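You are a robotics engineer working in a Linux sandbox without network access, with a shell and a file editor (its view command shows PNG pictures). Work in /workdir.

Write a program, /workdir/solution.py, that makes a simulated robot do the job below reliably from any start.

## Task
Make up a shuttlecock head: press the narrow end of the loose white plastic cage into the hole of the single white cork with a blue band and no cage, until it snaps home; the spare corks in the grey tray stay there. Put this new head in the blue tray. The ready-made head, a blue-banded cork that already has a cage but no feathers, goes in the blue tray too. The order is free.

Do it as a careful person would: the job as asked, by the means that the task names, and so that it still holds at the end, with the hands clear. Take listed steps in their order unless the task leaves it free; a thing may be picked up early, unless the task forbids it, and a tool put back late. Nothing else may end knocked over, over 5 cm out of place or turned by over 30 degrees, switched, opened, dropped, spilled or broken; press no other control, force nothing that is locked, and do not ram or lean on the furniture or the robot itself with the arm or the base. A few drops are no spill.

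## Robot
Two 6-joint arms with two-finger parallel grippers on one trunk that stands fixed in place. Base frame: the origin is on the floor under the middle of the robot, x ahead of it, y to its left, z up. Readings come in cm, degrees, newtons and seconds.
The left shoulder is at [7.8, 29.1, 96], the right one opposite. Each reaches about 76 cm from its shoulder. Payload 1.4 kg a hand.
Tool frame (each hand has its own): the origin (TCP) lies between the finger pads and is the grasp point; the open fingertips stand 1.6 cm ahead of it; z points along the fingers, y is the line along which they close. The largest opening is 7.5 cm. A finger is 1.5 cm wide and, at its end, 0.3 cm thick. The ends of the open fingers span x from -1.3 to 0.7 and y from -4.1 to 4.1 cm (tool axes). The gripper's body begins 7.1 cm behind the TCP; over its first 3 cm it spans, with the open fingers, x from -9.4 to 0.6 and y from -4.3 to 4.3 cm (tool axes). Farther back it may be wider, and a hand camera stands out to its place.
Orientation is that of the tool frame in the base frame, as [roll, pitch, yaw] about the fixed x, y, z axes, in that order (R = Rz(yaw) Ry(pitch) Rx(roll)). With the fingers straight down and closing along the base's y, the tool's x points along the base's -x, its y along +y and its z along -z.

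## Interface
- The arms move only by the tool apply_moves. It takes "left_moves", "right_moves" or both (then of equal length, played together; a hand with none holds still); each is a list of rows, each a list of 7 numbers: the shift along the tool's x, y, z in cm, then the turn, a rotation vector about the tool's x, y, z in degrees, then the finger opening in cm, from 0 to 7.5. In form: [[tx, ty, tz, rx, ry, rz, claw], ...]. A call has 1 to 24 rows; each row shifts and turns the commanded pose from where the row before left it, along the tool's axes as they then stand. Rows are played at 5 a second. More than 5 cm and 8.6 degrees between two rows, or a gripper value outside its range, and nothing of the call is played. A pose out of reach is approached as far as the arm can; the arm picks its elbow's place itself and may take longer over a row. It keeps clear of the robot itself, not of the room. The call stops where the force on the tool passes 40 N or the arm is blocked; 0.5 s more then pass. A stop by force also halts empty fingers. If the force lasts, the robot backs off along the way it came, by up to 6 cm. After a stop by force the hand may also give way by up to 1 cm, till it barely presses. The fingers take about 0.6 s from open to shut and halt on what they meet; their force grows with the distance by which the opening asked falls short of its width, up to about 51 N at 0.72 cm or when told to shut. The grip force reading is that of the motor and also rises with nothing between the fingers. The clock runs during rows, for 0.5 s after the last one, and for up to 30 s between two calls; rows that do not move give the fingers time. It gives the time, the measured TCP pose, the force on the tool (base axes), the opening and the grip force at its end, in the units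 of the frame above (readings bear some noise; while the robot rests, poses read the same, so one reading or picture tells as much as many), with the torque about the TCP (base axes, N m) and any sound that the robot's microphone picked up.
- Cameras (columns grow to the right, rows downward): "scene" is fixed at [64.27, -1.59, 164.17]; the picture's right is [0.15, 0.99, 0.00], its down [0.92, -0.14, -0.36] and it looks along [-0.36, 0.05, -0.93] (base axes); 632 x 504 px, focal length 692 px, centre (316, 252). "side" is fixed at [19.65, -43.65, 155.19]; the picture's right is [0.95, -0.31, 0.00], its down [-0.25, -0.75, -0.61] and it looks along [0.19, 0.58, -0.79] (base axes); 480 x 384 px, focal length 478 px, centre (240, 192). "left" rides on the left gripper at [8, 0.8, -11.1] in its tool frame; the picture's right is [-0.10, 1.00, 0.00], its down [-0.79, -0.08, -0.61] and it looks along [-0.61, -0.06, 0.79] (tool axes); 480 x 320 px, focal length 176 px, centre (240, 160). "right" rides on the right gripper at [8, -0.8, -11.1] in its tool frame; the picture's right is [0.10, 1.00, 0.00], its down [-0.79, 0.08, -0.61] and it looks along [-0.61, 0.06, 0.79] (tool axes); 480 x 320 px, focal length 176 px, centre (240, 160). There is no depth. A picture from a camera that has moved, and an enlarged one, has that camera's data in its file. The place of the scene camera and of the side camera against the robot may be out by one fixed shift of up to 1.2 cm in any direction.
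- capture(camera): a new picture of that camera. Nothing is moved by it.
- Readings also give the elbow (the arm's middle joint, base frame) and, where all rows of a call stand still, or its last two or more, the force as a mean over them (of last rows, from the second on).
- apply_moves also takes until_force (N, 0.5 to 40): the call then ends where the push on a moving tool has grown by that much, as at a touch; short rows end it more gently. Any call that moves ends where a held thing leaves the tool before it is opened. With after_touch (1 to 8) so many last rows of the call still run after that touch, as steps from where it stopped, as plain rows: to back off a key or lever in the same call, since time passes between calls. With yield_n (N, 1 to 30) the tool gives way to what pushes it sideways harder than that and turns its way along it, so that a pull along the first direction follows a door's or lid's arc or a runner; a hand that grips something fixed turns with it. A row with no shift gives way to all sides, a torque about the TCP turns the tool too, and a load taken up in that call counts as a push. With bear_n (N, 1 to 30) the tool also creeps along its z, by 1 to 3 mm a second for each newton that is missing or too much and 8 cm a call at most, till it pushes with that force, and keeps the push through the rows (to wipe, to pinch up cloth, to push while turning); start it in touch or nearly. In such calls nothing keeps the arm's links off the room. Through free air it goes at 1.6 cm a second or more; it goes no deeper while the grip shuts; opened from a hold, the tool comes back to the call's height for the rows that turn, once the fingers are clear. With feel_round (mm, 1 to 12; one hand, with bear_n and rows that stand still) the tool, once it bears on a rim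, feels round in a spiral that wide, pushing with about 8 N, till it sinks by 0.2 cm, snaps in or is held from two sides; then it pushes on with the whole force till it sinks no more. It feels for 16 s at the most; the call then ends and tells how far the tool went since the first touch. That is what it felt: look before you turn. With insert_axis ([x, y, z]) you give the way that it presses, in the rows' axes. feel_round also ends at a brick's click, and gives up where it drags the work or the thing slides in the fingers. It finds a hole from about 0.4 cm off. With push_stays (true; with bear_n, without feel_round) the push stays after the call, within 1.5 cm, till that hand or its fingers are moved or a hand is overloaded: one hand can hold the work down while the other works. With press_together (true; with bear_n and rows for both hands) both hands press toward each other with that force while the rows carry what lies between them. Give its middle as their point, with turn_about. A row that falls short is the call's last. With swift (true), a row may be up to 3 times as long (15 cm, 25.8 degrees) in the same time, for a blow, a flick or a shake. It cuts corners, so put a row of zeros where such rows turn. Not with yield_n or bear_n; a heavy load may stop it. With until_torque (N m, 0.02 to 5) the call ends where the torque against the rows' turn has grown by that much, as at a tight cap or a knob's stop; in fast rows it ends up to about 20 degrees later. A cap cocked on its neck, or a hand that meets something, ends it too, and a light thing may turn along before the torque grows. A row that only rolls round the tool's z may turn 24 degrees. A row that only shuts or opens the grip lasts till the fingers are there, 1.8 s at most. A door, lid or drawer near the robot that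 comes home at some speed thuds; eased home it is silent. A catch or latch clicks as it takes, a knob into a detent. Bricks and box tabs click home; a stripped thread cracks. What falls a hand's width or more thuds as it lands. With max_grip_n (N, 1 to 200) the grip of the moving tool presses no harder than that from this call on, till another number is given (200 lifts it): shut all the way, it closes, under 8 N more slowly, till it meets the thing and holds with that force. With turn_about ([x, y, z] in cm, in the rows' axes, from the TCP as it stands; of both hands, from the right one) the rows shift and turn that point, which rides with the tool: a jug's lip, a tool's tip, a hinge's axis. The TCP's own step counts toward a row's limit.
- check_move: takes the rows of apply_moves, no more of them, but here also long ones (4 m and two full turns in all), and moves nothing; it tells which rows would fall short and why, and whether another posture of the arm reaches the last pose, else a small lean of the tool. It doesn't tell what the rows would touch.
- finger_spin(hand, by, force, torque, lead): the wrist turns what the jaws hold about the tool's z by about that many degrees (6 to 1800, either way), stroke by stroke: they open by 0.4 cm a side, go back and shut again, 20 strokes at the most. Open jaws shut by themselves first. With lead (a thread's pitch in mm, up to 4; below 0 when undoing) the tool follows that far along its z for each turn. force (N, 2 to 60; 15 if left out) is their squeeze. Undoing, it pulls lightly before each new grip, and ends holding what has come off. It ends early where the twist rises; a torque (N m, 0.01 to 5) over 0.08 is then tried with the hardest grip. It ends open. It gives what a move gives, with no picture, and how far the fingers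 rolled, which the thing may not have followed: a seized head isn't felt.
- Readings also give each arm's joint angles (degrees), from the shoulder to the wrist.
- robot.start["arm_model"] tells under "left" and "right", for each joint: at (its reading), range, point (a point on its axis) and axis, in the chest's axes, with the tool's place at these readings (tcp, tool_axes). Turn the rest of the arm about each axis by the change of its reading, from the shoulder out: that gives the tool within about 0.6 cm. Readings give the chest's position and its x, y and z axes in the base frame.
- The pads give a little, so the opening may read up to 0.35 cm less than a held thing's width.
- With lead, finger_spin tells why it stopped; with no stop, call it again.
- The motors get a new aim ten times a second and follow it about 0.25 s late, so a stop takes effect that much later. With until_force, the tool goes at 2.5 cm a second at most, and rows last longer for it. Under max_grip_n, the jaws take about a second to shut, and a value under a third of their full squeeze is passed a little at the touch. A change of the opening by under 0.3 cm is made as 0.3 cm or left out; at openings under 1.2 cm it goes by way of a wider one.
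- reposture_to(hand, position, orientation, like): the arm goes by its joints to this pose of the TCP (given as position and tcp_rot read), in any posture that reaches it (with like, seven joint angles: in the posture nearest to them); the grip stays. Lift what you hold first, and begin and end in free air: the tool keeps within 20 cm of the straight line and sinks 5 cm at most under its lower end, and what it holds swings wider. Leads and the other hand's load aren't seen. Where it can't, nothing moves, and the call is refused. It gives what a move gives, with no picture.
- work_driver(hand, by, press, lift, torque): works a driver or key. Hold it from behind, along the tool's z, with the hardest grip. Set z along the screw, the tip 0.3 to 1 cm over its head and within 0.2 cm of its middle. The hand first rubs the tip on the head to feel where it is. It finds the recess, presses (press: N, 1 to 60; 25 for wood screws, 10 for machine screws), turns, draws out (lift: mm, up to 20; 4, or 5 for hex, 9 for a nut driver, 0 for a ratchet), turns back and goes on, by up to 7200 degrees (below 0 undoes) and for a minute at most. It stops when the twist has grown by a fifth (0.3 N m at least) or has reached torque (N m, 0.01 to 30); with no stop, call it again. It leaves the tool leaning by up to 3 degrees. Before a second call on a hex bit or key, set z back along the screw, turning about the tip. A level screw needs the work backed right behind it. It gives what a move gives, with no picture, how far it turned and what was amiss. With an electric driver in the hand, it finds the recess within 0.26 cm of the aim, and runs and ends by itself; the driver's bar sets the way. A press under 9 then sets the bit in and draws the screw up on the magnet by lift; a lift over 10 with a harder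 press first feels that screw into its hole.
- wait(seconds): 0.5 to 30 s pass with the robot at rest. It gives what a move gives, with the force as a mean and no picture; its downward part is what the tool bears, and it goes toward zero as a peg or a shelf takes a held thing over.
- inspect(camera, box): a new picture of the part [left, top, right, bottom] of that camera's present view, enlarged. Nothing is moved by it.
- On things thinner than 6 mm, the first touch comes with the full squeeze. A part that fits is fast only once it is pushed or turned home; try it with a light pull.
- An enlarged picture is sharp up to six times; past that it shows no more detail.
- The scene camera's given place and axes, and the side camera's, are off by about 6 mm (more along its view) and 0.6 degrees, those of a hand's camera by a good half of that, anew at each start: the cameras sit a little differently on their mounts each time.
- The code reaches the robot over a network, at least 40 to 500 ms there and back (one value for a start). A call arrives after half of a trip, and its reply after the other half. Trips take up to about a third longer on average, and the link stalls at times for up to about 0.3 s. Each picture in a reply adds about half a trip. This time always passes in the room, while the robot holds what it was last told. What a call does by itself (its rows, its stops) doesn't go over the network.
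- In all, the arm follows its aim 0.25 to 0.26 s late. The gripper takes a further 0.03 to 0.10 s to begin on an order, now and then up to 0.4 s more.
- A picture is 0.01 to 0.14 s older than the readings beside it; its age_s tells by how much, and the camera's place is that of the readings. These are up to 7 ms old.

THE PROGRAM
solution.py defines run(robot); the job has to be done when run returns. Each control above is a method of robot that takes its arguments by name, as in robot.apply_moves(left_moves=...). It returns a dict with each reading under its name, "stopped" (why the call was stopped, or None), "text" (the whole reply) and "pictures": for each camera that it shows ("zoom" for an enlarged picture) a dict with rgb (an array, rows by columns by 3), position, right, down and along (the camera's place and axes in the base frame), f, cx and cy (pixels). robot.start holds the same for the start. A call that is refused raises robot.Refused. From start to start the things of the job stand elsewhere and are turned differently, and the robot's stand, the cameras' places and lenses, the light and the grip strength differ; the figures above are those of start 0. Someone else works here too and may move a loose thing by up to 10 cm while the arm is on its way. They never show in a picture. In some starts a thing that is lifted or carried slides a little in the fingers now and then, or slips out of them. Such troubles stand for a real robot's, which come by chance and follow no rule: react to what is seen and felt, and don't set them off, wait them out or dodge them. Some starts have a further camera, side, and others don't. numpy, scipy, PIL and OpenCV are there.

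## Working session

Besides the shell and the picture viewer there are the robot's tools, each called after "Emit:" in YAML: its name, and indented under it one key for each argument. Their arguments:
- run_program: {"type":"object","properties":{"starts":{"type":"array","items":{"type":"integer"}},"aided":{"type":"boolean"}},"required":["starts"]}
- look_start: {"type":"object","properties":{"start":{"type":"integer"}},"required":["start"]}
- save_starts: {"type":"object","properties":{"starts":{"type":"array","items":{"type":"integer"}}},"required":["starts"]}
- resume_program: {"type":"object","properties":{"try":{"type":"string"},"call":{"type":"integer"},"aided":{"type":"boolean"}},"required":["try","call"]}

Start 0 reads:
time: 0.0
left_position: [29.26, 15.93, 101.69]
left_tcp_rot: [-179.5, 0.0, 179.8]
left_contact_force: [-0.1, -0.6, 0.8]
left_moment: [0.0, 0.0, 0.03]
left_opening: 7.49
left_grasp_force: 0.1
left_joint angles: [26.8, 8.6, 0.0, 86.9, 84.2, 89.5, 26.6]
left_elbow: [11.3, 27.3, 122.12]
right_position: [26.64, -5.32, 97.68]
right_tcp_rot: [179.5, -0.1, -179.8]
right_contact_force: [-0.3, -1.0, -0.5]
right_moment: [0.01, -0.03, 0.01]
right_opening: 7.49
right_grasp_force: 0.0
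right_joint angles: [44.4, 17.3, 0.0, 85.3, 77.1, 89.6, 44.2]
right_elbow: [13.0, -23.09, 121.21]
chest position: [0.01, -0.02, 96.0]
chest axes: [[1.0, -0.0002, 0.0], [0.0002, 1.0, 0.0], [0.0, 0.0, 1.0]]
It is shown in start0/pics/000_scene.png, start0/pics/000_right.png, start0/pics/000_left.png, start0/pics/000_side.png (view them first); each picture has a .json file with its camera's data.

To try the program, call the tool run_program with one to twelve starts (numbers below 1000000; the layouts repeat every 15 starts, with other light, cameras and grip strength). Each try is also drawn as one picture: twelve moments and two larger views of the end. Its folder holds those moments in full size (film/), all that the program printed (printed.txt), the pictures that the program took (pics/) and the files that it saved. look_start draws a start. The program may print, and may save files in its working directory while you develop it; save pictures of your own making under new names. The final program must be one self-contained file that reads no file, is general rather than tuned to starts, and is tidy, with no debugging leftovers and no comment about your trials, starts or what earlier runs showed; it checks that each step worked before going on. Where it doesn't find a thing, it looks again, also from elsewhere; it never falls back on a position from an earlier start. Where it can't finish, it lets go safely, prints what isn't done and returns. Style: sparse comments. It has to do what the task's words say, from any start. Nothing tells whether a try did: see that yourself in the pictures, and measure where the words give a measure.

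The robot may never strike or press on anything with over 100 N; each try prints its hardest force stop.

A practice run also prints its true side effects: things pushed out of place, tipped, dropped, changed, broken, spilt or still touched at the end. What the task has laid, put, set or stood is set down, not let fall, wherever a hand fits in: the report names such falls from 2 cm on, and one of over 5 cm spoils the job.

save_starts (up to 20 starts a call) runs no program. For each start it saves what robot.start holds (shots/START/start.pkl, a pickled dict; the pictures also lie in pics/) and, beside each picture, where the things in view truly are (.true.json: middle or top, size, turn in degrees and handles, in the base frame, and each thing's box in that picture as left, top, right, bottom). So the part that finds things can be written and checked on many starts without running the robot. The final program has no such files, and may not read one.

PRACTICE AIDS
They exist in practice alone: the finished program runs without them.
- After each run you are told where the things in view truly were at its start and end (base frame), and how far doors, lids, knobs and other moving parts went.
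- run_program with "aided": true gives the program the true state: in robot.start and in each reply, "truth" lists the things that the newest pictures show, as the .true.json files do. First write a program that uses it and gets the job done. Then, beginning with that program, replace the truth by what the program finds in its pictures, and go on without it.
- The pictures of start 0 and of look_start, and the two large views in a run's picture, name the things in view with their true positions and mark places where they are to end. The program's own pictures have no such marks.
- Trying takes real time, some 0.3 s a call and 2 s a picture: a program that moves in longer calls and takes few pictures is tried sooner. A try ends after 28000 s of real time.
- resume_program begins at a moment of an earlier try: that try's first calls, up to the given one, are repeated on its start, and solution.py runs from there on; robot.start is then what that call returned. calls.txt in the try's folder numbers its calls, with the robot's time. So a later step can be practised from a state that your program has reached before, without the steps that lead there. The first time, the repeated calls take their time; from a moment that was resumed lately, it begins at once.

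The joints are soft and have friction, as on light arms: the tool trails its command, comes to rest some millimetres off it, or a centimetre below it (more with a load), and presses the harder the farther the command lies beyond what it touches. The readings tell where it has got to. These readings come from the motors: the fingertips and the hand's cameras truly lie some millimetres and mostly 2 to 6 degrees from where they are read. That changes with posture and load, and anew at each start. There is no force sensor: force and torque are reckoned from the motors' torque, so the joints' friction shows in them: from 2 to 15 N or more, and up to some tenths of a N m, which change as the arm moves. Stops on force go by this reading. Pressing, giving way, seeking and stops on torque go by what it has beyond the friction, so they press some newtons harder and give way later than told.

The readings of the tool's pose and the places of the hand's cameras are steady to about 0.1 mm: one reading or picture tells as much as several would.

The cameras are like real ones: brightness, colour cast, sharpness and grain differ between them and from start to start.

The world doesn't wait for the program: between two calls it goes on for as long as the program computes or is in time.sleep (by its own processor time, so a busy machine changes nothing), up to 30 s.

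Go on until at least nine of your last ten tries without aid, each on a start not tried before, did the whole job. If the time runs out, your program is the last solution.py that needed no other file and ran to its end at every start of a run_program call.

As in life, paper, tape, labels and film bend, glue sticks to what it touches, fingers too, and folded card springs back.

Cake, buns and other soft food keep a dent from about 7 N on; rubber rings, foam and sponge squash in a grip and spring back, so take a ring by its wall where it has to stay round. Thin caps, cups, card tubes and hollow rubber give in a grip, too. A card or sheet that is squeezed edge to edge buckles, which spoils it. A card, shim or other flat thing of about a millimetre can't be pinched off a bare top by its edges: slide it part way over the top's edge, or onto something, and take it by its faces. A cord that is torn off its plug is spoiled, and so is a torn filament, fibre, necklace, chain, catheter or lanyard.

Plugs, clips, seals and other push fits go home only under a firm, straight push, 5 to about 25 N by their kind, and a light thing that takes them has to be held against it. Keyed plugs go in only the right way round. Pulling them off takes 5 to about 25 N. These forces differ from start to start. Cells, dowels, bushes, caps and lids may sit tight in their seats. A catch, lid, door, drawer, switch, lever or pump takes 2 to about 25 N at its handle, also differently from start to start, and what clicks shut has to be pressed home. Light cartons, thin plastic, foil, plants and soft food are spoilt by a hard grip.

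```bash
cd /workdir; ls -laR . | head -60; cat start0/pics/*.json; nproc; free -g; python3 -V
```

```text
.:
total 16
drwxr-xr-x  4 agent agent 4096 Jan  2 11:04 .
drwxr-xr-x 22 root  root  4096 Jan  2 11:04 ..
drwxr-xr-x  2 agent agent 4096 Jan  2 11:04 pics
drwxr-xr-x  3 agent agent 4096 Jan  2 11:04 start0

./pics:
total 8
drwxr-xr-x 2 agent agent 4096 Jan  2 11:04 .
drwxr-xr-x 4 agent agent 4096 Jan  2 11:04 ..

./start0:
total 12
drwxr-xr-x 3 agent agent 4096 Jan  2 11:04 .
drwxr-xr-x 4 agent agent 4096 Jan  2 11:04 ..
drwxr-xr-x 2 agent agent 4096 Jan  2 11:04 pics

./start0/pics:
total 1116
drwxr-xr-x 2 agent agent   4096 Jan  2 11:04 .
drwxr-xr-x 3 agent agent   4096 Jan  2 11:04 ..
-rw-r--r-- 1 agent agent    197 Jan  1  1970 000_left.json
-rw-r--r-- 1 agent agent 191884 Jan  1  1970 000_left.png
-rw-r--r-- 1 agent agent    196 Jan  1  1970 000_right.json
-rw-r--r-- 1 agent agent 224930 Jan  1  1970 000_right.png
-rw-r--r-- 1 agent agent    194 Jan  1  1970 000_scene.json
-rw-r--r-- 1 agent agent 396691 Jan  1  1970 000_scene.png
-rw-r--r-- 1 agent agent    196 Jan  1  1970 000_side.json
-rw-r--r-- 1 agent agent 301458 Jan  1  1970 000_side.png
{"position": [21.15, 16.74, 112.74], "right": [0.1001, 0.9949, -0.0089], "down": [0.7856, -0.0735, 0.6143], "along": [0.6105, -0.0685, -0.789], "f": 175.5, "cx": 240.0, "cy": 160.0, "age_s": 0.041}{"position": [18.76, -6.19, 108.63], "right": [-0.1014, 0.9948, 0.0085], "down": [0.7872, 0.0751, 0.6121], "along": [0.6083, 0.0688, -0.7908], "f": 175.5, "cx": 240.0, "cy": 160.0, "age_s": 0.019}{"position": [64.27, -1.59, 164.17], "right": [0.146, 0.9893, 0.0], "down": [0.9221, -0.1361, -0.3621], "along": [-0.3582, 0.0529, -0.9321], "f": 692.4, "cx": 316.0, "cy": 252.0, "age_s": 0.122}{"position": [19.65, -43.65, 155.19], "right":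 [0.9496, -0.3136, 0.0], "down": [-0.2486, -0.7526, -0.6098], "along": [0.1912, 0.579, -0.7926], "f": 478.1, "cx": 240.0, "cy": 192.0, "age_s": 0.123}2
               total        used        free      shared  buff/cache   available
Mem:               3           0           3           0           0           3
Swap:              0           0           0
Python 3.13.15
```

View /workdir/start0/pics/000_scene.png

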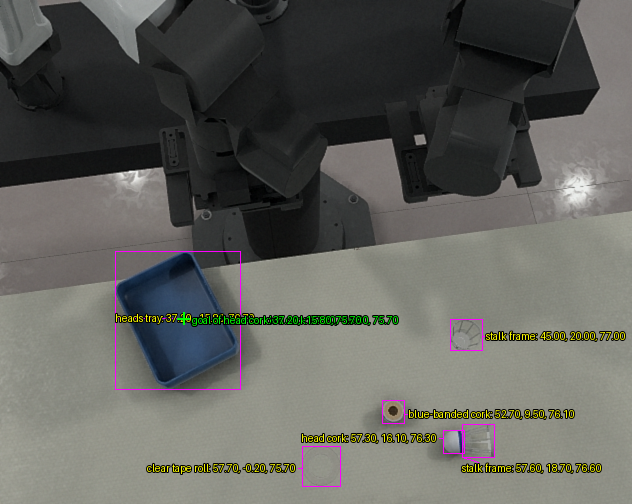

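View /workdir/start0/pics/000_right.png

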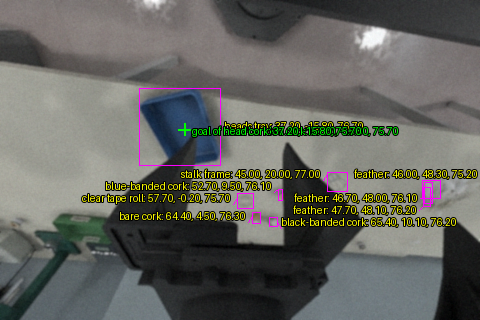

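View /workdir/start0/pics/000_left.png

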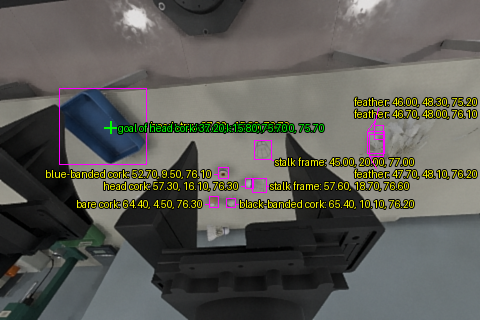

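View /workdir/start0/pics/000_side.png

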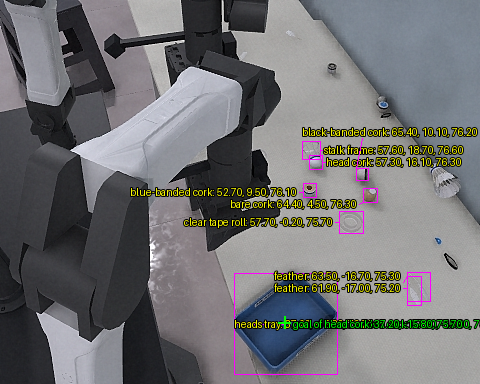

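Emit:
save_starts:
  starts: [0,1,2,3,4,5,6,7,8,9,10,11,12,13,14,15,16,17,18,19]

```text
shots/0: start.pkl, pics/000_scene.true.json, pics/000_right.true.json, pics/000_left.true.json, pics/000_side.true.json
shots/1: start.pkl, pics/000_scene.true.json, pics/000_right.true.json, pics/000_left.true.json, pics/000_side.true.json
shots/2: start.pkl, pics/000_scene.true.json, pics/000_right.true.json, pics/000_left.true.json, pics/000_side.true.json
shots/3: start.pkl, pics/000_scene.true.json, pics/000_right.true.json, pics/000_left.true.json, pics/000_side.true.json
shots/4: start.pkl, pics/000_scene.true.json, pics/000_right.true.json, pics/000_left.true.json, pics/000_side.true.json
shots/5: start.pkl, pics/000_scene.true.json, pics/000_right.true.json, pics/000_left.true.json, pics/000_side.true.json
shots/6: start.pkl, pics/000_scene.true.json, pics/000_right.true.json, pics/000_left.true.json, pics/000_side.true.json
shots/7: start.pkl, pics/000_scene.true.json, pics/000_right.true.json, pics/000_left.true.json, pics/000_side.true.json
shots/8: start.pkl, pics/000_scene.true.json, pics/000_right.true.json, pics/000_left.true.json, pics/000_side.true.json
shots/9: start.pkl, pics/000_scene.true.json, pics/000_right.true.json, pics/000_left.true.json, pics/000_side.true.json
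shots/10: start.pkl, pics/000_scene.true.json, pics/000_right.true.json, pics/000_left.true.json, pics/000_side.true.json
shots/11: start.pkl, pics/000_scene.true.json, pics/000_right.true.json, pics/000_left.true.json, pics/000_side.true.json
shots/12: start.pkl, pics/000_scene.true.json, pics/000_right.true.json, pics/000_left.true.json, pics/000_side.true.json
shots/13: start.pkl, pics/000_scene.true.json, pics/000_right.true.json, pics/000_left.true.json, pics/000_side.true.json
shots/14: start.pkl, pics/000_scene.true.json, pics/000_right.true.json, pics/000_left.true.json, pics/000_side.true.json
shots/15: start.pkl, pics/000_scene.true.json, pics/000_right.true.json, pics/000_left.true.json, pics/000_side.true.json
shots/16: start.pkl, pics/000_scene.true.json, pics/000_right.true.json, pics/000_left.true.json, pics/000_side.true.json
shots/17: start.pkl, pics/000_scene.true.json, pics/000_right.true.json, pics/000_left.true.json, pics/000_side.true.json
shots/18: start.pkl, pics/000_scene.true.json, pics/000_right.true.json, pics/000_left.true.json, pics/000_side.true.json
shots/19: start.pkl, pics/000_scene.true.json, pics/000_right.true.json, pics/000_left.true.json, pics/000_side.true.json
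```

```bash
cd /workdir; ls shots/0 shots/0/pics; cat shots/0/pics/000_scene.true.json; echo; python3 -c "
import pickle
s=pickle.load(open('shots/0/start.pkl','rb'))
for k,v in s.items():
    if k=='pictures':
        for c,p in v.items():
            print(c,{a:(b.shape if hasattr(b,'shape') else b) for a,b in p.items()})
    else: print(k,repr(v))
"
```

```text
shots/0:
pics
start.pkl

shots/0/pics:
000_left.json
000_left.png
000_left.true.json
000_right.json
000_right.png
000_right.true.json
000_scene.json
000_scene.png
000_scene.true.json
000_side.json
000_side.png
000_side.true.json
{"time_s": 0.0, "things": [{"name": "blue-banded cork", "centre": [52.7, 9.5, 76.1], "size": [2.6, 2.6, 2.3], "yaw": 122.0, "tilt": 0, "foot_top_z": [75.0, 77.3], "box": [382, 400, 404, 423]}, {"name": "heads tray", "centre": [37.2, -15.8, 76.7], "size": [15.0, 11.0, 3.5], "yaw": 20.0, "tilt": 0, "foot_top_z": [75.0, 78.5], "box": [115, 251, 240, 389]}, {"name": "head cork", "centre": [57.3, 16.1, 76.3], "size": [2.6, 2.6, 2.3], "yaw": 84.0, "tilt": 81, "foot_top_z": [74.8, 77.7], "box": [443, 430, 464, 453]}, {"name": "stalk frame", "centre": [45.0, 20.0, 77.0], "size": [3.9, 3.9, 4.0], "yaw": -90.0, "tilt": 0, "foot_top_z": [75.0, 79.0], "box": [450, 319, 482, 350]}, {"name": "stalk frame", "centre": [57.6, 18.7, 76.6], "size": [3.9, 3.9, 4.0], "yaw": 84.0, "tilt": 81, "foot_top_z": [74.4, 78.9], "box": [462, 424, 494, 457]}, {"name": "clear tape roll", "centre": [57.7, -0.2, 75.7], "size": [4.6, 4.6, 1.4], "yaw": -90.0, "tilt": 0, "foot_top_z": [75.0, 76.4], "box": [302, 446, 340, 486]}, {"name": "feather", "centre": [61.9, -17.0, 75.2], "size": [5.8, 1.2, 0.5], "yaw": -98.0, "tilt": 14, "foot_top_z": [74.8, 75.6]}, {"name": "feather", "centre": [46.7, 48.0, 76.1], "size": [7.2, 1.7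, 0.5], "yaw": -140.0, "tilt": 14, "foot_top_z": [75.0, 77.2]}, {"name": "feather", "centre": [47.7, 48.1, 76.2], "size": [6.9, 1.6, 0.4], "yaw": -145.0, "tilt": 17, "foot_top_z": [75.0, 77.4]}, {"name": "feather", "centre": [46.0, 48.3, 75.2], "size": [6.9, 1.7, 0.4], "yaw": -170.0, "tilt": 6, "foot_top_z": [74.9, 75.5]}, {"name": "bare cork", "centre": [64.4, 4.5, 76.3], "size": [2.5, 2.5, 2.5], "yaw": -90.0, "tilt": 0, "foot_top_z": [75.0, 77.5]}, {"name": "feather", "centre": [63.5, -16.7, 75.3], "size": [6.4, 1.2, 0.6], "yaw": -85.0, "tilt": 20, "foot_top_z": [74.8, 75.7]}, {"name": "black-banded cork", "centre": [65.4, 10.1, 76.2], "size": [2.6, 2.6, 2.3], "yaw": -31.0, "tilt": 78, "foot_top_z": [74.7, 77.7]}]}
stopped None
text 'time: 0.0\nleft_position: [29.26, 15.93, 101.69]\nleft_tcp_rot: [-179.5, 0.0, 179.8]\nleft_contact_force: [-0.1, -0.6, 0.8]\nleft_moment: [0.0, 0.0, 0.03]\nleft_opening: 7.49\nleft_grasp_force: 0.1\nleft_joint angles: [26.8, 8.6, 0.0, 86.9, 84.2, 89.5, 26.6]\nleft_elbow: [11.3, 27.3, 122.12]\nright_position: [26.64, -5.32, 97.68]\nright_tcp_rot: [179.5, -0.1, -179.8]\nright_contact_force: [-0.3, -1.0, -0.5]\nright_moment: [0.01, -0.03, 0.01]\nright_opening: 7.49\nright_grasp_force: 0.0\nright_joint angles: [44.4, 17.3, 0.0, 85.3, 77.1, 89.6, 44.2]\nright_elbow: [13.0, -23.09, 121.21]\nchest position: [0.01, -0.02, 96.0]\nchest axes: [[1.0, -0.0002, 0.0], [0.0002, 1.0, 0.0], [0.0, 0.0, 1.0]]'
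time 0.0
left_position [29.26, 15.93, 101.69]
left_tcp_rot [-179.5, 0.0, 179.8]
left_contact_force [-0.1, -0.6, 0.8]
left_moment [0.0, 0.0, 0.03]
left_opening 7.49
left_grasp_force 0.1
left_joint angles [26.8, 8.6, 0.0, 86.9, 84.2, 89.5, 26.6]
left_elbow [11.3, 27.3, 122.12]
right_position [26.64, -5.32, 97.68]
right_tcp_rot [179.5, -0.1, -179.8]
right_contact_force [-0.3, -1.0, -0.5]
right_moment [0.01, -0.03, 0.01]
right_opening 7.49
right_grasp_force 0.0
right_joint angles [44.4, 17.3, 0.0, 85.3, 77.1, 89.6, 44.2]
right_elbow [13.0, -23.09, 121.21]
chest position [0.01, -0.02, 96.0]
chest axes [[1.0, -0.0002, 0.0], [0.0002, 1.0, 0.0], [0.0, 0.0, 1.0]]
scene {'position': (3,), 'right': (3,), 'down': (3,), 'along': (3,), 'f': 692.4, 'cx': 316.0, 'cy': 252.0, 'age_s': 0.122, 'rgb': (504, 632, 3)}
right {'position': (3,), 'right': (3,), 'down': (3,), 'along': (3,), 'f': 175.5, 'cx': 240.0, 'cy': 160.0, 'age_s': 0.019, 'rgb': (320, 480, 3)}
left {'position': (3,), 'right': (3,), 'down': (3,), 'along': (3,), 'f': 175.5, 'cx': 240.0, 'cy': 160.0, 'age_s': 0.041, 'rgb': (320, 480, 3)}
side {'position': (3,), 'right': (3,), 'down': (3,), 'along': (3,), 'f': 478.1, 'cx': 240.0, 'cy': 192.0, 'age_s': 0.123, 'rgb': (384, 480, 3)}
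arm_model {'left': {'at': [26.76, 8.63, 0.0, 86.92, 84.2, 89.54, 26.6], 'range': [[-148.0, 173.0], [-88.0, 118.0], [0.0, 0.0], [2.0, 175.0], [-88.0, 88.0], [2.0, 178.0], [-118.0, 118.0]], 'point': [[6.0, 30.0, -4.09], [7.78, 29.1, 0.0], [7.78, 29.1, 0.0], [11.32, 27.31, 26.1], [33.61, 16.07, 29.7], [37.17, 14.28, 22.32], [33.64, 16.03, 18.77]], 'axis': [[0.0, 0.0, -1.0], [0.4502, 0.8929, 0.0], [0.0, 0.0, 0.0], [0.4502, 0.8929, 0.0], [0.4502, 0.8929, 0.0], [0.8929, -0.4502, 0.0043], [-0.0002, 0.0091, 1.0]], 'slides': [False, False, False, False, False, False, False], 'tcp': [29.25, 15.92, 5.67], 'tool_axes': [[-1.0, 0.0028, -0.0003], [0.0028, 1.0, -0.0091], [0.0002, -0.0091, -1.0]]}, 'right': {'at': [44.4, 17.33, 0.0, 85.29, 77.13, 89.56, 44.19], 'range': [[-148.0, 173.0], [-88.0, 118.0], [0.0, 0.0], [2.0, 175.0], [-88.0, 88.0], [2.0, 178.0], [-118.0, 118.0]], 'point': [[6.0, -30.0, -4.09], [7.43, -28.6, 0.0], [7.43, -28.6, 0.0], [13.05, -23.09, 25.2], [31.06, -5.45, 25.7], [33.91, -2.66, 18.32], [31.08, -5.4, 14.77]], 'axis': [[0.0, 0.0, 1.0], [-0.6997, 0.7144, 0.0], [0.0, 0.0, 0.0], [-0.6997, 0.7144, 0.0], [-0.6997, 0.7144, 0.0], [-0.7144, -0.6997, -0.0043], [-0.0024, 0.0085, -1.0]], 'slides': [False, False, False, False, False, False, False], 'tcp': [26.65, -5.3, 1.68], 'tool_axes': [[-1.0, -0.0038, 0.0023], [-0.0038, 1.0, 0.0085], [-0.0024, 0.0085, -1.0]]}}
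```

```bash
cd /workdir; cat > tr.py <<'E'
import json,glob,pickle,sys
for s in range(20):
    t=json.load(open(f'shots/{s}/pics/000_scene.true.json'))['things']
    seen={}
    for c in ['scene','side','left','right']:
        for x in json.load(open(f'shots/{s}/pics/000_{c}.true.json'))['things']:
            k=(x['name'],tuple(x['centre']))
            seen.setdefault(k,[x,[]])
            if 'box' in x: seen[k][1].append(c)
    st=pickle.load(open(f'shots/{s}/start.pkl','rb'))
    print('==',s,st['left_position'],st['right_position'],st['chest position'],st['pictures']['scene']['position'],st['pictures']['scene']['f'])
    for k,(x,cs) in sorted(seen.items()):
        if 'feather' in k[0]: continue
        print('   ',x['name'],x['centre'],x['size'],x['yaw'],x['tilt'],x['foot_top_z'],cs)
E
python3 tr.py
```

```text
== 0 [29.26, 15.93, 101.69] [26.64, -5.32, 97.68] [0.01, -0.02, 96.0] [ 64.27  -1.59 164.17] 692.4
    bare cork [64.4, 4.5, 76.3] [2.5, 2.5, 2.5] -90.0 0 [75.0, 77.5] ['side', 'left', 'right']
    black-banded cork [65.4, 10.1, 76.2] [2.6, 2.6, 2.3] -31.0 78 [74.7, 77.7] ['side', 'left', 'right']
    blue-banded cork [52.7, 9.5, 76.1] [2.6, 2.6, 2.3] 122.0 0 [75.0, 77.3] ['scene', 'side', 'left', 'right']
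    clear tape roll [57.7, -0.2, 75.7] [4.6, 4.6, 1.4] -90.0 0 [75.0, 76.4] ['scene', 'side', 'right']
    head cork [57.3, 16.1, 76.3] [2.6, 2.6, 2.3] 84.0 81 [74.8, 77.7] ['scene', 'side', 'left']
    heads tray [37.2, -15.8, 76.7] [15.0, 11.0, 3.5] 20.0 0 [75.0, 78.5] ['scene', 'side', 'left', 'right']
    stalk frame [45.0, 20.0, 77.0] [3.9, 3.9, 4.0] -90.0 0 [75.0, 79.0] ['scene', 'left', 'right']
    stalk frame [57.6, 18.7, 76.6] [3.9, 3.9, 4.0] 84.0 81 [74.4, 78.9] ['scene', 'side', 'left']
== 1 [32.26, 22.64, 97.6] [26.82, -5.32, 97.6] [0.01, 0.01, 96.0] [ 41.39  -4.02 173.8 ] 551.7
    blue-banded cork [34.9, 11.6, 76.1] [2.6, 2.6, 2.3] -162.0 0 [75.0, 77.3] ['scene', 'side', 'left', 'right']
    clear tape roll [57.7, -0.2, 75.7] [4.6, 4.6, 1.4] -90.0 0 [75.0, 76.4] ['scene', 'side', 'right']
    head cork [57.3, 16.1, 76.3] [2.6, 2.6, 2.3] 84.0 81 [74.8, 77.7] ['scene', 'side', 'left']
    heads tray [47.3, -19.9, 76.7] [15.0, 11.0, 3.5] -122.0 0 [75.0, 78.5] ['scene', 'side', 'left', 'right']
    stalk frame [45.0, 20.0, 77.0] [3.9, 3.9, 4.0] -90.0 0 [75.0, 79.0] ['scene', 'side', 'left', 'right']
    stalk frame [57.6, 18.7, 76.6] [3.9, 3.9, 4.0] 84.0 81 [74.4, 78.9] ['scene', 'side', 'left']
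== 2 [32.99, 21.53, 97.65] [25.6, -9.09, 101.23] [0.01, 0.02, 96.01] [ 45.9  -21.61 165.66] 608.8
    blue-banded cork [35.1, 0.4, 76.1] [2.6, 2.6, 2.3] 152.0 0 [75.0, 77.3] ['scene', 'side', 'left', 'right']
    head cork [57.3, 16.1, 76.3] [2.6, 2.6, 2.3] 84.0 81 [74.8, 77.7] ['scene', 'side', 'left']
    heads tray [39.4, -13.0, 76.7] [15.0, 11.0, 3.5] -31.0 0 [75.0, 78.5] ['scene', 'side', 'left', 'right']
    stalk frame [45.0, 20.0, 77.0] [3.9, 3.9, 4.0] -90.0 0 [75.0, 79.0] ['scene', 'side', 'left', 'right']
    stalk frame [57.6, 18.7, 76.6] [3.9, 3.9, 4.0] 84.0 81 [74.4, 78.9] ['scene', 'side', 'left']
== 3 [30.87, 12.38, 97.74] [30.05, -14.1, 97.66] [-0.0, 0.01, 95.99] [ 42.3  -29.65 203.38] 692.4
    black-banded cork [65.4, 5.1, 76.2] [2.6, 2.6, 2.3] -31.0 78 [74.7, 77.7] ['scene', 'side', 'left']
    blue-banded cork [41.6, 8.1, 76.1] [2.6, 2.6, 2.3] 46.0 0 [75.0, 77.3] ['scene', 'side', 'left', 'right']
    clear tape roll [57.7, -5.2, 75.7] [4.6, 4.6, 1.4] -90.0 0 [75.0, 76.4] ['scene', 'side', 'right']
    cork band [66.1, 4.6, 76.4] [2.7, 2.7, 0.4] -31.0 78 [75.0, 77.8] ['scene']
    head cork [57.3, 11.1, 76.3] [2.6, 2.6, 2.3] 84.0 81 [74.8, 77.7] ['scene', 'side', 'left']
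    heads tray [36.7, -20.3, 76.7] [15.0, 11.0, 3.5] 37.0 0 [75.0, 78.5] ['scene', 'side', 'left', 'right']
    stalk frame [45.0, 15.0, 77.0] [3.9, 3.9, 4.0] -90.0 0 [75.0, 79.0] ['scene', 'side', 'left', 'right']
    stalk frame [57.6, 13.7, 76.6] [3.9, 3.9, 4.0] 84.0 81 [74.4, 78.9] ['scene', 'side', 'left']
== 4 [32.0, 23.12, 102.38] [31.68, -9.92, 97.66] [0.0, 0.01, 96.02] [ 39.82 -21.75 167.54] 554.1
    blue-banded cork [59.6, 11.1, 76.1] [2.6, 2.6, 2.3] 108.0 0 [75.0, 77.3] ['scene', 'side', 'left']
    clear tape roll [57.7, -0.1, 75.7] [4.6, 4.6, 1.4] -90.0 0 [75.0, 76.4] ['scene', 'side', 'right']
    head cork [57.3, 16.1, 76.3] [2.6, 2.6, 2.3] 84.0 81 [74.8, 77.7] ['scene', 'side', 'left', 'right']
    heads tray [39.7, -19.8, 76.7] [15.0, 11.0, 3.5] 117.0 0 [75.0, 78.5] ['scene', 'side', 'left', 'right']
    stalk frame [45.0, 20.0, 77.0] [3.9, 3.9, 4.0] -90.0 0 [75.0, 79.0] ['scene', 'side', 'left', 'right']
    stalk frame [57.6, 18.7, 76.6] [3.9, 3.9, 4.0] 84.0 81 [74.4, 78.9] ['scene', 'side', 'left', 'right']
== 5 [29.23, 15.98, 101.35] [30.87, -12.65, 97.64] [0.01, -0.0, 96.0] [ 48.88 -19.6  169.47] 496.2
    bare cork [64.4, 4.5, 76.3] [2.5, 2.5, 2.5] -90.0 0 [75.0, 77.5] ['scene', 'side', 'left']
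    black-banded cork [65.4, 10.1, 76.2] [2.6, 2.6, 2.3] -31.0 78 [74.7, 77.7] ['scene', 'side', 'left']
    blue-banded cork [48.9, 1.5, 76.1] [2.6, 2.6, 2.3] 36.0 0 [75.0, 77.3] ['scene', 'side']
    clear tape roll [57.7, -0.2, 75.7] [4.6, 4.6, 1.4] -90.0 0 [75.0, 76.4] ['scene', 'side', 'right']
    cork band [66.1, 9.6, 76.4] [2.7, 2.7, 0.4] -31.0 78 [75.0, 77.8] ['scene', 'side']
    head cork [57.3, 16.1, 76.3] [2.6, 2.6, 2.3] 84.0 81 [74.8, 77.7] ['scene', 'side', 'left', 'right']
    heads tray [46.0, -23.0, 76.7] [15.0, 11.0, 3.5] 46.0 0 [75.0, 78.5] ['scene', 'side', 'left', 'right']
    stalk frame [45.0, 20.0, 77.0] [3.9, 3.9, 4.0] -90.0 0 [75.0, 79.0] ['scene', 'side', 'left', 'right']
    stalk frame [57.6, 18.7, 76.6] [3.9, 3.9, 4.0] 84.0 81 [74.4, 78.9] ['scene', 'side', 'left', 'right']
== 6 [30.08, 14.63, 101.78] [29.56, -15.67, 97.62] [-0.01, -0.01, 96.01] [ 48.63 -27.23 170.24] 550.6
    blue-banded cork [44.3, -3.7, 76.1] [2.6, 2.6, 2.3] 71.0 0 [75.0, 77.3] ['scene', 'side', 'left']
    clear tape roll [62.7, -5.1, 75.7] [4.6, 4.6, 1.4] -90.0 0 [75.0, 76.4] ['scene', 'side', 'right']
    head cork [62.3, 11.1, 76.3] [2.6, 2.6, 2.3] 84.0 81 [74.8, 77.7] ['scene', 'side', 'left']
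    heads tray [53.6, -27.3, 76.7] [15.0, 11.0, 3.5] -7.0 0 [75.0, 78.5] ['scene', 'side', 'left', 'right']
    stalk frame [50.0, 15.0, 77.0] [3.9, 3.9, 4.0] -90.0 0 [75.0, 79.0] ['scene', 'side', 'left', 'right']
    stalk frame [62.6, 13.7, 76.6] [3.9, 3.9, 4.0] 84.0 81 [74.4, 78.9] ['scene', 'side', 'left']
== 7 [34.4, 19.3, 97.69] [31.71, -10.05, 97.7] [-0.0, -0.0, 96.0] [ 59.02  -4.24 163.31] 650.8
    blue-banded cork [34.5, -2.7, 76.1] [2.6, 2.6, 2.3] 51.0 0 [75.0, 77.3] ['scene', 'side', 'left', 'right']
    clear tape roll [52.7, -5.2, 75.7] [4.6, 4.6, 1.4] -90.0 0 [75.0, 76.4] ['scene', 'side', 'left', 'right']
    head cork [52.3, 11.1, 76.3] [2.6, 2.6, 2.3] 84.0 81 [74.8, 77.7] ['scene', 'side', 'left']
    heads tray [31.6, -22.1, 76.7] [15.0, 11.0, 3.5] 12.0 0 [75.0, 78.5] ['scene', 'side', 'left', 'right']
    stalk frame [40.0, 15.0, 77.0] [3.9, 3.9, 4.0] -90.0 0 [75.0, 79.0] ['scene', 'side', 'left', 'right']
    stalk frame [52.6, 13.7, 76.6] [3.9, 3.9, 4.0] 84.0 81 [74.4, 78.9] ['scene', 'side', 'left', 'right']
== 8 [28.31, 17.78, 100.17] [31.09, -12.49, 97.68] [0.01, -0.01, 96.0] [ 35.94 -13.09 173.55] 598.2
    bare cork [59.4, 4.5, 76.3] [2.5, 2.5, 2.5] -90.0 0 [75.0, 77.5] ['scene', 'side', 'left']
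    black-banded cork [60.4, 10.1, 76.2] [2.6, 2.6, 2.3] -31.0 78 [74.7, 77.7] ['scene', 'side', 'left']
    blue-banded cork [30.8, 3.1, 76.1] [2.6, 2.6, 2.3] 76.0 0 [75.0, 77.3] ['scene', 'side', 'left', 'right']
    clear tape roll [52.7, -0.2, 75.7] [4.6, 4.6, 1.4] -90.0 0 [75.0, 76.4] ['scene', 'side', 'right']
    cork band [61.1, 9.6, 76.4] [2.7, 2.7, 0.4] -31.0 78 [75.0, 77.8] ['scene']
    head cork [52.3, 16.1, 76.3] [2.6, 2.6, 2.3] 84.0 81 [74.8, 77.7] ['scene', 'side', 'left', 'right']
    heads tray [45.2, -22.9, 76.7] [15.0, 11.0, 3.5] 175.0 0 [75.0, 78.5] ['scene', 'side', 'left', 'right']
    stalk frame [40.0, 20.0, 77.0] [3.9, 3.9, 4.0] -90.0 0 [75.0, 79.0] ['scene', 'side', 'left', 'right']
    stalk frame [52.6, 18.7, 76.6] [3.9, 3.9, 4.0] 84.0 81 [74.4, 78.9] ['scene', 'side', 'left', 'right']
== 9 [28.17, 17.78, 103.32] [31.41, -11.08, 97.69] [0.01, -0.01, 95.99] [ 56.9  -20.96 164.37] 524.4
    bare cork [64.4, 4.6, 76.3] [2.5, 2.5, 2.5] -90.0 0 [75.0, 77.5] ['scene', 'side', 'left']
    blue-banded cork [39.1, 7.7, 76.1] [2.6, 2.6, 2.3] -158.0 0 [75.0, 77.3] ['scene', 'side', 'left', 'right']
    clear tape roll [57.7, -0.1, 75.7] [4.6, 4.6, 1.4] -90.0 0 [75.0, 76.4] ['scene', 'side', 'right']
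    head cork [57.3, 16.1, 76.3] [2.6, 2.6, 2.3] 84.0 81 [74.8, 77.7] ['scene', 'side', 'left']
    heads tray [46.7, -15.5, 76.7] [15.0, 11.0, 3.5] 161.0 0 [75.0, 78.5] ['scene', 'side', 'left', 'right']
    stalk frame [45.0, 20.0, 77.0] [3.9, 3.9, 4.0] -90.0 0 [75.0, 79.0] ['scene', 'side', 'left', 'right']
    stalk frame [57.6, 18.7, 76.6] [3.9, 3.9, 4.0] 84.0 81 [74.4, 78.9] ['scene', 'side', 'left']
== 10 [28.18, 17.77, 103.08] [31.51, -10.64, 97.64] [0.01, 0.01, 96.01] [ 60.31 -11.31 165.4 ] 692.4
    bare cork [64.4, 4.6, 76.3] [2.5, 2.5, 2.5] -90.0 0 [75.0, 77.5] ['scene', 'side', 'left', 'right']
    blue-banded cork [46.5, 14.4, 76.1] [2.6, 2.6, 2.3] 74.0 0 [75.0, 77.3] ['scene', 'side', 'left', 'right']
    clear tape roll [57.7, -0.1, 75.7] [4.6, 4.6, 1.4] -90.0 0 [75.0, 76.4] ['scene', 'side', 'right']
    head cork [57.3, 16.1, 76.3] [2.6, 2.6, 2.3] 84.0 81 [74.8, 77.7] ['scene', 'side', 'left']
    heads tray [37.9, -13.5, 76.7] [15.0, 11.0, 3.5] 116.0 0 [75.0, 78.5] ['scene', 'side', 'left', 'right']
    stalk frame [45.0, 20.0, 77.0] [3.9, 3.9, 4.0] -90.0 0 [75.0, 79.0] ['scene', 'side', 'left', 'right']
    stalk frame [57.6, 18.7, 76.6] [3.9, 3.9, 4.0] 84.0 81 [74.4, 78.9] ['scene', 'side', 'left', 'right']
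== 11 [29.42, 15.46, 97.64] [28.22, -43.4, 97.35] [-0.01, -0.01, 96.0] [ 23.75 -19.55 175.  ] 665.3
    bare cork [64.4, 4.6, 76.3] [2.5, 2.5, 2.5] -90.0 0 [75.0, 77.5] ['scene', 'side', 'left', 'right']
    black-banded cork [65.4, 10.1, 76.2] [2.6, 2.6, 2.3] -31.0 78 [74.7, 77.7] ['scene', 'side', 'left', 'right']
    blue-banded cork [37.9, 0.7, 76.1] [2.6, 2.6, 2.3] 84.0 0 [75.0, 77.3] ['scene', 'side', 'left', 'right']
    clear tape roll [57.7, -0.1, 75.7] [4.6, 4.6, 1.4] -90.0 0 [75.0, 76.4] ['scene', 'side', 'right']
    cork band [66.1, 9.6, 76.4] [2.7, 2.7, 0.4] -31.0 78 [75.0, 77.8] ['scene', 'side']
    head cork [57.3, 16.1, 76.3] [2.6, 2.6, 2.3] 84.0 81 [74.8, 77.7] ['scene', 'side', 'left', 'right']
    heads tray [40.8, -12.3, 76.7] [15.0, 11.0, 3.5] -180.0 0 [75.0, 78.5] ['scene', 'side', 'left', 'right']
    stalk frame [45.0, 20.0, 77.0] [3.9, 3.9, 4.0] -90.0 0 [75.0, 79.0] ['scene', 'side', 'left']
    stalk frame [57.6, 18.7, 76.6] [3.9, 3.9, 4.0] 84.0 81 [74.4, 78.9] ['scene', 'side', 'left', 'right']
== 12 [31.11, 12.23, 97.68] [31.68, -9.73, 97.64] [0.0, -0.01, 96.0] [ 61.73 -19.3  166.54] 581.8
    bare cork [64.4, -0.5, 76.3] [2.5, 2.5, 2.5] -90.0 0 [75.0, 77.5] ['scene', 'side', 'left', 'right']
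    black-banded cork [65.4, 5.1, 76.2] [2.6, 2.6, 2.3] -31.0 78 [74.7, 77.7] ['scene', 'side', 'left', 'right']
    blue-banded cork [37.4, 6.2, 76.1] [2.6, 2.6, 2.3] 110.0 0 [75.0, 77.3] ['scene', 'side', 'left', 'right']
    clear tape roll [57.7, -5.2, 75.7] [4.6, 4.6, 1.4] -90.0 0 [75.0, 76.4] ['scene', 'side', 'right']
    cork band [66.1, 4.6, 76.4] [2.7, 2.7, 0.4] -31.0 78 [75.0, 77.8] ['scene', 'side']
    head cork [57.3, 11.1, 76.3] [2.6, 2.6, 2.3] 84.0 81 [74.8, 77.7] ['scene', 'side', 'left']
    heads tray [37.3, -26.3, 76.7] [15.0, 11.0, 3.5] 47.0 0 [75.0, 78.5] ['scene', 'side', 'left', 'right']
    stalk frame [45.0, 15.0, 77.0] [3.9, 3.9, 4.0] -90.0 0 [75.0, 79.0] ['scene', 'side', 'left', 'right']
    stalk frame [57.6, 13.7, 76.6] [3.9, 3.9, 4.0] 84.0 81 [74.4, 78.9] ['scene', 'side', 'left']
== 13 [32.92, 21.84, 97.62] [26.73, -5.83, 97.65] [0.01, 0.01, 96.0] [ 44.23   5.35 168.53] 512.6
    blue-banded cork [33.8, 1.3, 76.1] [2.6, 2.6, 2.3] 96.0 0 [75.0, 77.3] ['scene', 'side', 'left', 'right']
    clear tape roll [57.7, -0.1, 75.7] [4.6, 4.6, 1.4] -90.0 0 [75.0, 76.4] ['scene', 'side', 'right']
    head cork [57.3, 16.1, 76.3] [2.6, 2.6, 2.3] 84.0 81 [74.8, 77.7] ['scene', 'side', 'left']
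    heads tray [37.2, -11.3, 76.7] [15.0, 11.0, 3.5] 9.0 0 [75.0, 78.5] ['scene', 'side', 'left', 'right']
    stalk frame [45.0, 20.0, 77.0] [3.9, 3.9, 4.0] -90.0 0 [75.0, 79.0] ['scene', 'side', 'left', 'right']
    stalk frame [57.6, 18.7, 76.6] [3.9, 3.9, 4.0] 84.0 81 [74.4, 78.9] ['scene', 'side', 'left']
== 14 [30.51, 13.18, 97.66] [33.59, -20.32, 97.59] [-0.01, 0.01, 96.02] [ 58.87 -44.65 198.11] 692.4
    blue-banded cork [46.5, 2.0, 76.1] [2.6, 2.6, 2.3] 6.0 0 [75.0, 77.3] ['scene', 'side', 'left', 'right']
    clear tape roll [57.7, -10.2, 75.7] [4.6, 4.6, 1.4] -90.0 0 [75.0, 76.4] ['scene', 'side', 'right']
    head cork [57.3, 6.1, 76.3] [2.6, 2.6, 2.3] 84.0 81 [74.8, 77.7] ['scene', 'side', 'left', 'right']
    heads tray [46.6, -26.1, 76.7] [15.0, 11.0, 3.5] -49.0 0 [75.0, 78.5] ['scene', 'side', 'left', 'right']
    stalk frame [45.0, 10.0, 77.0] [3.9, 3.9, 4.0] -90.0 0 [75.0, 79.0] ['scene', 'side', 'left', 'right']
    stalk frame [57.6, 8.7, 76.6] [3.9, 3.9, 4.0] 84.0 81 [74.4, 78.9] ['scene', 'side', 'left', 'right']
== 15 [34.34, 19.45, 97.66] [26.15, -7.47, 102.37] [0.0, 0.01, 96.0] [ 54.94 -20.75 164.8 ] 582.3
    black-banded cork [65.4, 10.1, 76.2] [2.6, 2.6, 2.3] -31.0 78 [74.7, 77.7] ['scene', 'side', 'left', 'right']
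    blue-banded cork [52.7, 9.5, 76.1] [2.6, 2.6, 2.3] 122.0 0 [75.0, 77.3] ['scene', 'side', 'left']
    clear tape roll [57.7, -0.2, 75.7] [4.6, 4.6, 1.4] -90.0 0 [75.0, 76.4] ['scene', 'side', 'right']
    cork band [66.1, 9.6, 76.4] [2.7, 2.7, 0.4] -31.0 78 [75.0, 77.8] ['scene']
    head cork [57.3, 16.1, 76.3] [2.6, 2.6, 2.3] 84.0 81 [74.8, 77.7] ['scene', 'side', 'left']
    heads tray [37.2, -15.8, 76.7] [15.0, 11.0, 3.5] 20.0 0 [75.0, 78.5] ['scene', 'side', 'left', 'right']
    stalk frame [45.0, 20.0, 77.0] [3.9, 3.9, 4.0] -90.0 0 [75.0, 79.0] ['scene', 'side', 'left', 'right']
    stalk frame [57.6, 18.7, 76.6] [3.9, 3.9, 4.0] 84.0 81 [74.4, 78.9] ['scene', 'side', 'left']
== 16 [33.56, 20.77, 97.63] [25.82, -8.57, 102.78] [-0.0, -0.0, 96.0] [ 46.53 -20.95 170.74] 550.7
    blue-banded cork [34.9, 11.6, 76.1] [2.6, 2.6, 2.3] -162.0 0 [75.0, 77.3] ['scene', 'side', 'left', 'right']
    clear tape roll [57.7, -0.1, 75.7] [4.6, 4.6, 1.4] -90.0 0 [75.0, 76.4] ['scene', 'side', 'right']
    head cork [57.3, 16.1, 76.3] [2.6, 2.6, 2.3] 84.0 81 [74.8, 77.7] ['scene', 'side', 'left']
    heads tray [47.3, -19.9, 76.7] [15.0, 11.0, 3.5] -122.0 0 [75.0, 78.5] ['scene', 'side', 'left', 'right']
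    stalk frame [45.0, 20.0, 77.0] [3.9, 3.9, 4.0] -90.0 0 [75.0, 79.0] ['scene', 'side', 'left', 'right']
    stalk frame [57.6, 18.7, 76.6] [3.9, 3.9, 4.0] 84.0 81 [74.4, 78.9] ['scene', 'side', 'left']
== 17 [28.57, 17.53, 101.61] [31.48, -11.26, 97.66] [0.01, 0.01, 96.01] [ 61.06  19.43 199.97] 692.4
    bare cork [64.4, 4.5, 76.3] [2.5, 2.5, 2.5] -90.0 0 [75.0, 77.5] ['scene', 'side', 'left']
    blue-banded cork [35.1, 0.4, 76.1] [2.6, 2.6, 2.3] 152.0 0 [75.0, 77.3] ['scene', 'side', 'left', 'right']
    clear tape roll [57.7, -0.2, 75.7] [4.6, 4.6, 1.4] -90.0 0 [75.0, 76.4] ['scene', 'side', 'right']
    head cork [57.3, 16.1, 76.3] [2.6, 2.6, 2.3] 84.0 81 [74.8, 77.7] ['scene', 'side', 'left', 'right']
    heads tray [39.4, -13.0, 76.7] [15.0, 11.0, 3.5] -31.0 0 [75.0, 78.5] ['scene', 'side', 'left', 'right']
    stalk frame [45.0, 20.0, 77.0] [3.9, 3.9, 4.0] -90.0 0 [75.0, 79.0] ['scene', 'side', 'left', 'right']
    stalk frame [57.6, 18.7, 76.6] [3.9, 3.9, 4.0] 84.0 81 [74.4, 78.9] ['scene', 'side', 'left', 'right']
== 18 [31.36, 11.76, 97.69] [30.99, -11.97, 97.66] [-0.01, -0.0, 96.0] [ 29.54 -28.08 203.91] 692.4
    bare cork [64.4, -0.5, 76.3] [2.5, 2.5, 2.5] -90.0 0 [75.0, 77.5] ['scene', 'side', 'left', 'right']
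    black-banded cork [65.4, 5.1, 76.2] [2.6, 2.6, 2.3] -31.0 78 [74.7, 77.7] ['scene', 'side', 'left']
    blue-banded cork [41.6, 8.1, 76.1] [2.6, 2.6, 2.3] 46.0 0 [75.0, 77.3] ['scene', 'side', 'left', 'right']
    clear tape roll [57.7, -5.2, 75.7] [4.6, 4.6, 1.4] -90.0 0 [75.0, 76.4] ['scene', 'side', 'right']
    cork band [66.1, 4.6, 76.4] [2.7, 2.7, 0.4] -31.0 78 [75.0, 77.8] ['scene']
    head cork [57.3, 11.1, 76.3] [2.6, 2.6, 2.3] 84.0 81 [74.8, 77.7] ['scene', 'side', 'left']
    heads tray [36.7, -20.3, 76.7] [15.0, 11.0, 3.5] 37.0 0 [75.0, 78.5] ['scene', 'side', 'left', 'right']
    stalk frame [45.0, 15.0, 77.0] [3.9, 3.9, 4.0] -90.0 0 [75.0, 79.0] ['scene', 'side', 'left', 'right']
    stalk frame [57.6, 13.7, 76.6] [3.9, 3.9, 4.0] 84.0 81 [74.4, 78.9] ['scene', 'side', 'left']
== 19 [32.37, 22.57, 97.67] [26.8, -5.16, 97.61] [0.01, -0.01, 95.98] [ 50.51 -21.84 166.38] 548.4
    blue-banded cork [59.6, 11.1, 76.1] [2.6, 2.6, 2.3] 107.0 0 [75.0, 77.3] ['scene', 'side', 'left']
    clear tape roll [57.7, -0.2, 75.7] [4.6, 4.6, 1.4] -90.0 0 [75.0, 76.4] ['scene', 'side', 'right']
    head cork [57.3, 16.1, 76.3] [2.6, 2.6, 2.3] 84.0 81 [74.8, 77.7] ['scene', 'side', 'left']
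    heads tray [39.7, -19.8, 76.7] [15.0, 11.0, 3.5] 117.0 0 [75.0, 78.5] ['scene', 'side', 'left', 'right']
    stalk frame [45.0, 20.0, 77.0] [3.9, 3.9, 4.0] -90.0 0 [75.0, 79.0] ['scene', 'side', 'left', 'right']
    stalk frame [57.6, 18.7, 76.6] [3.9, 3.9, 4.0] 84.0 81 [74.4, 78.9] ['scene', 'side', 'left']
```

```bash
cd /workdir; mkdir -p v; python3 -c "
import pickle,numpy as np,cv2
for g in range(4):
    ims=[]
    for s in range(g*4,g*4+4):
        st=pickle.load(open(f'shots/{s}/start.pkl','rb'))
        im=st['pictures']['scene']['rgb'].copy()
        im=cv2.resize(im,(948,756),interpolation=cv2.INTER_CUBIC)
        cv2.putText(im,str(s),(10,30),0,1,(255,255,0),2)
        ims.append(im)
    cv2.imwrite(f'v/scene{g}.png',np.vstack([np.hstack(ims[:2]),np.hstack(ims[2:])])[:,:,::-1])
"
```

```text
(no output)
```

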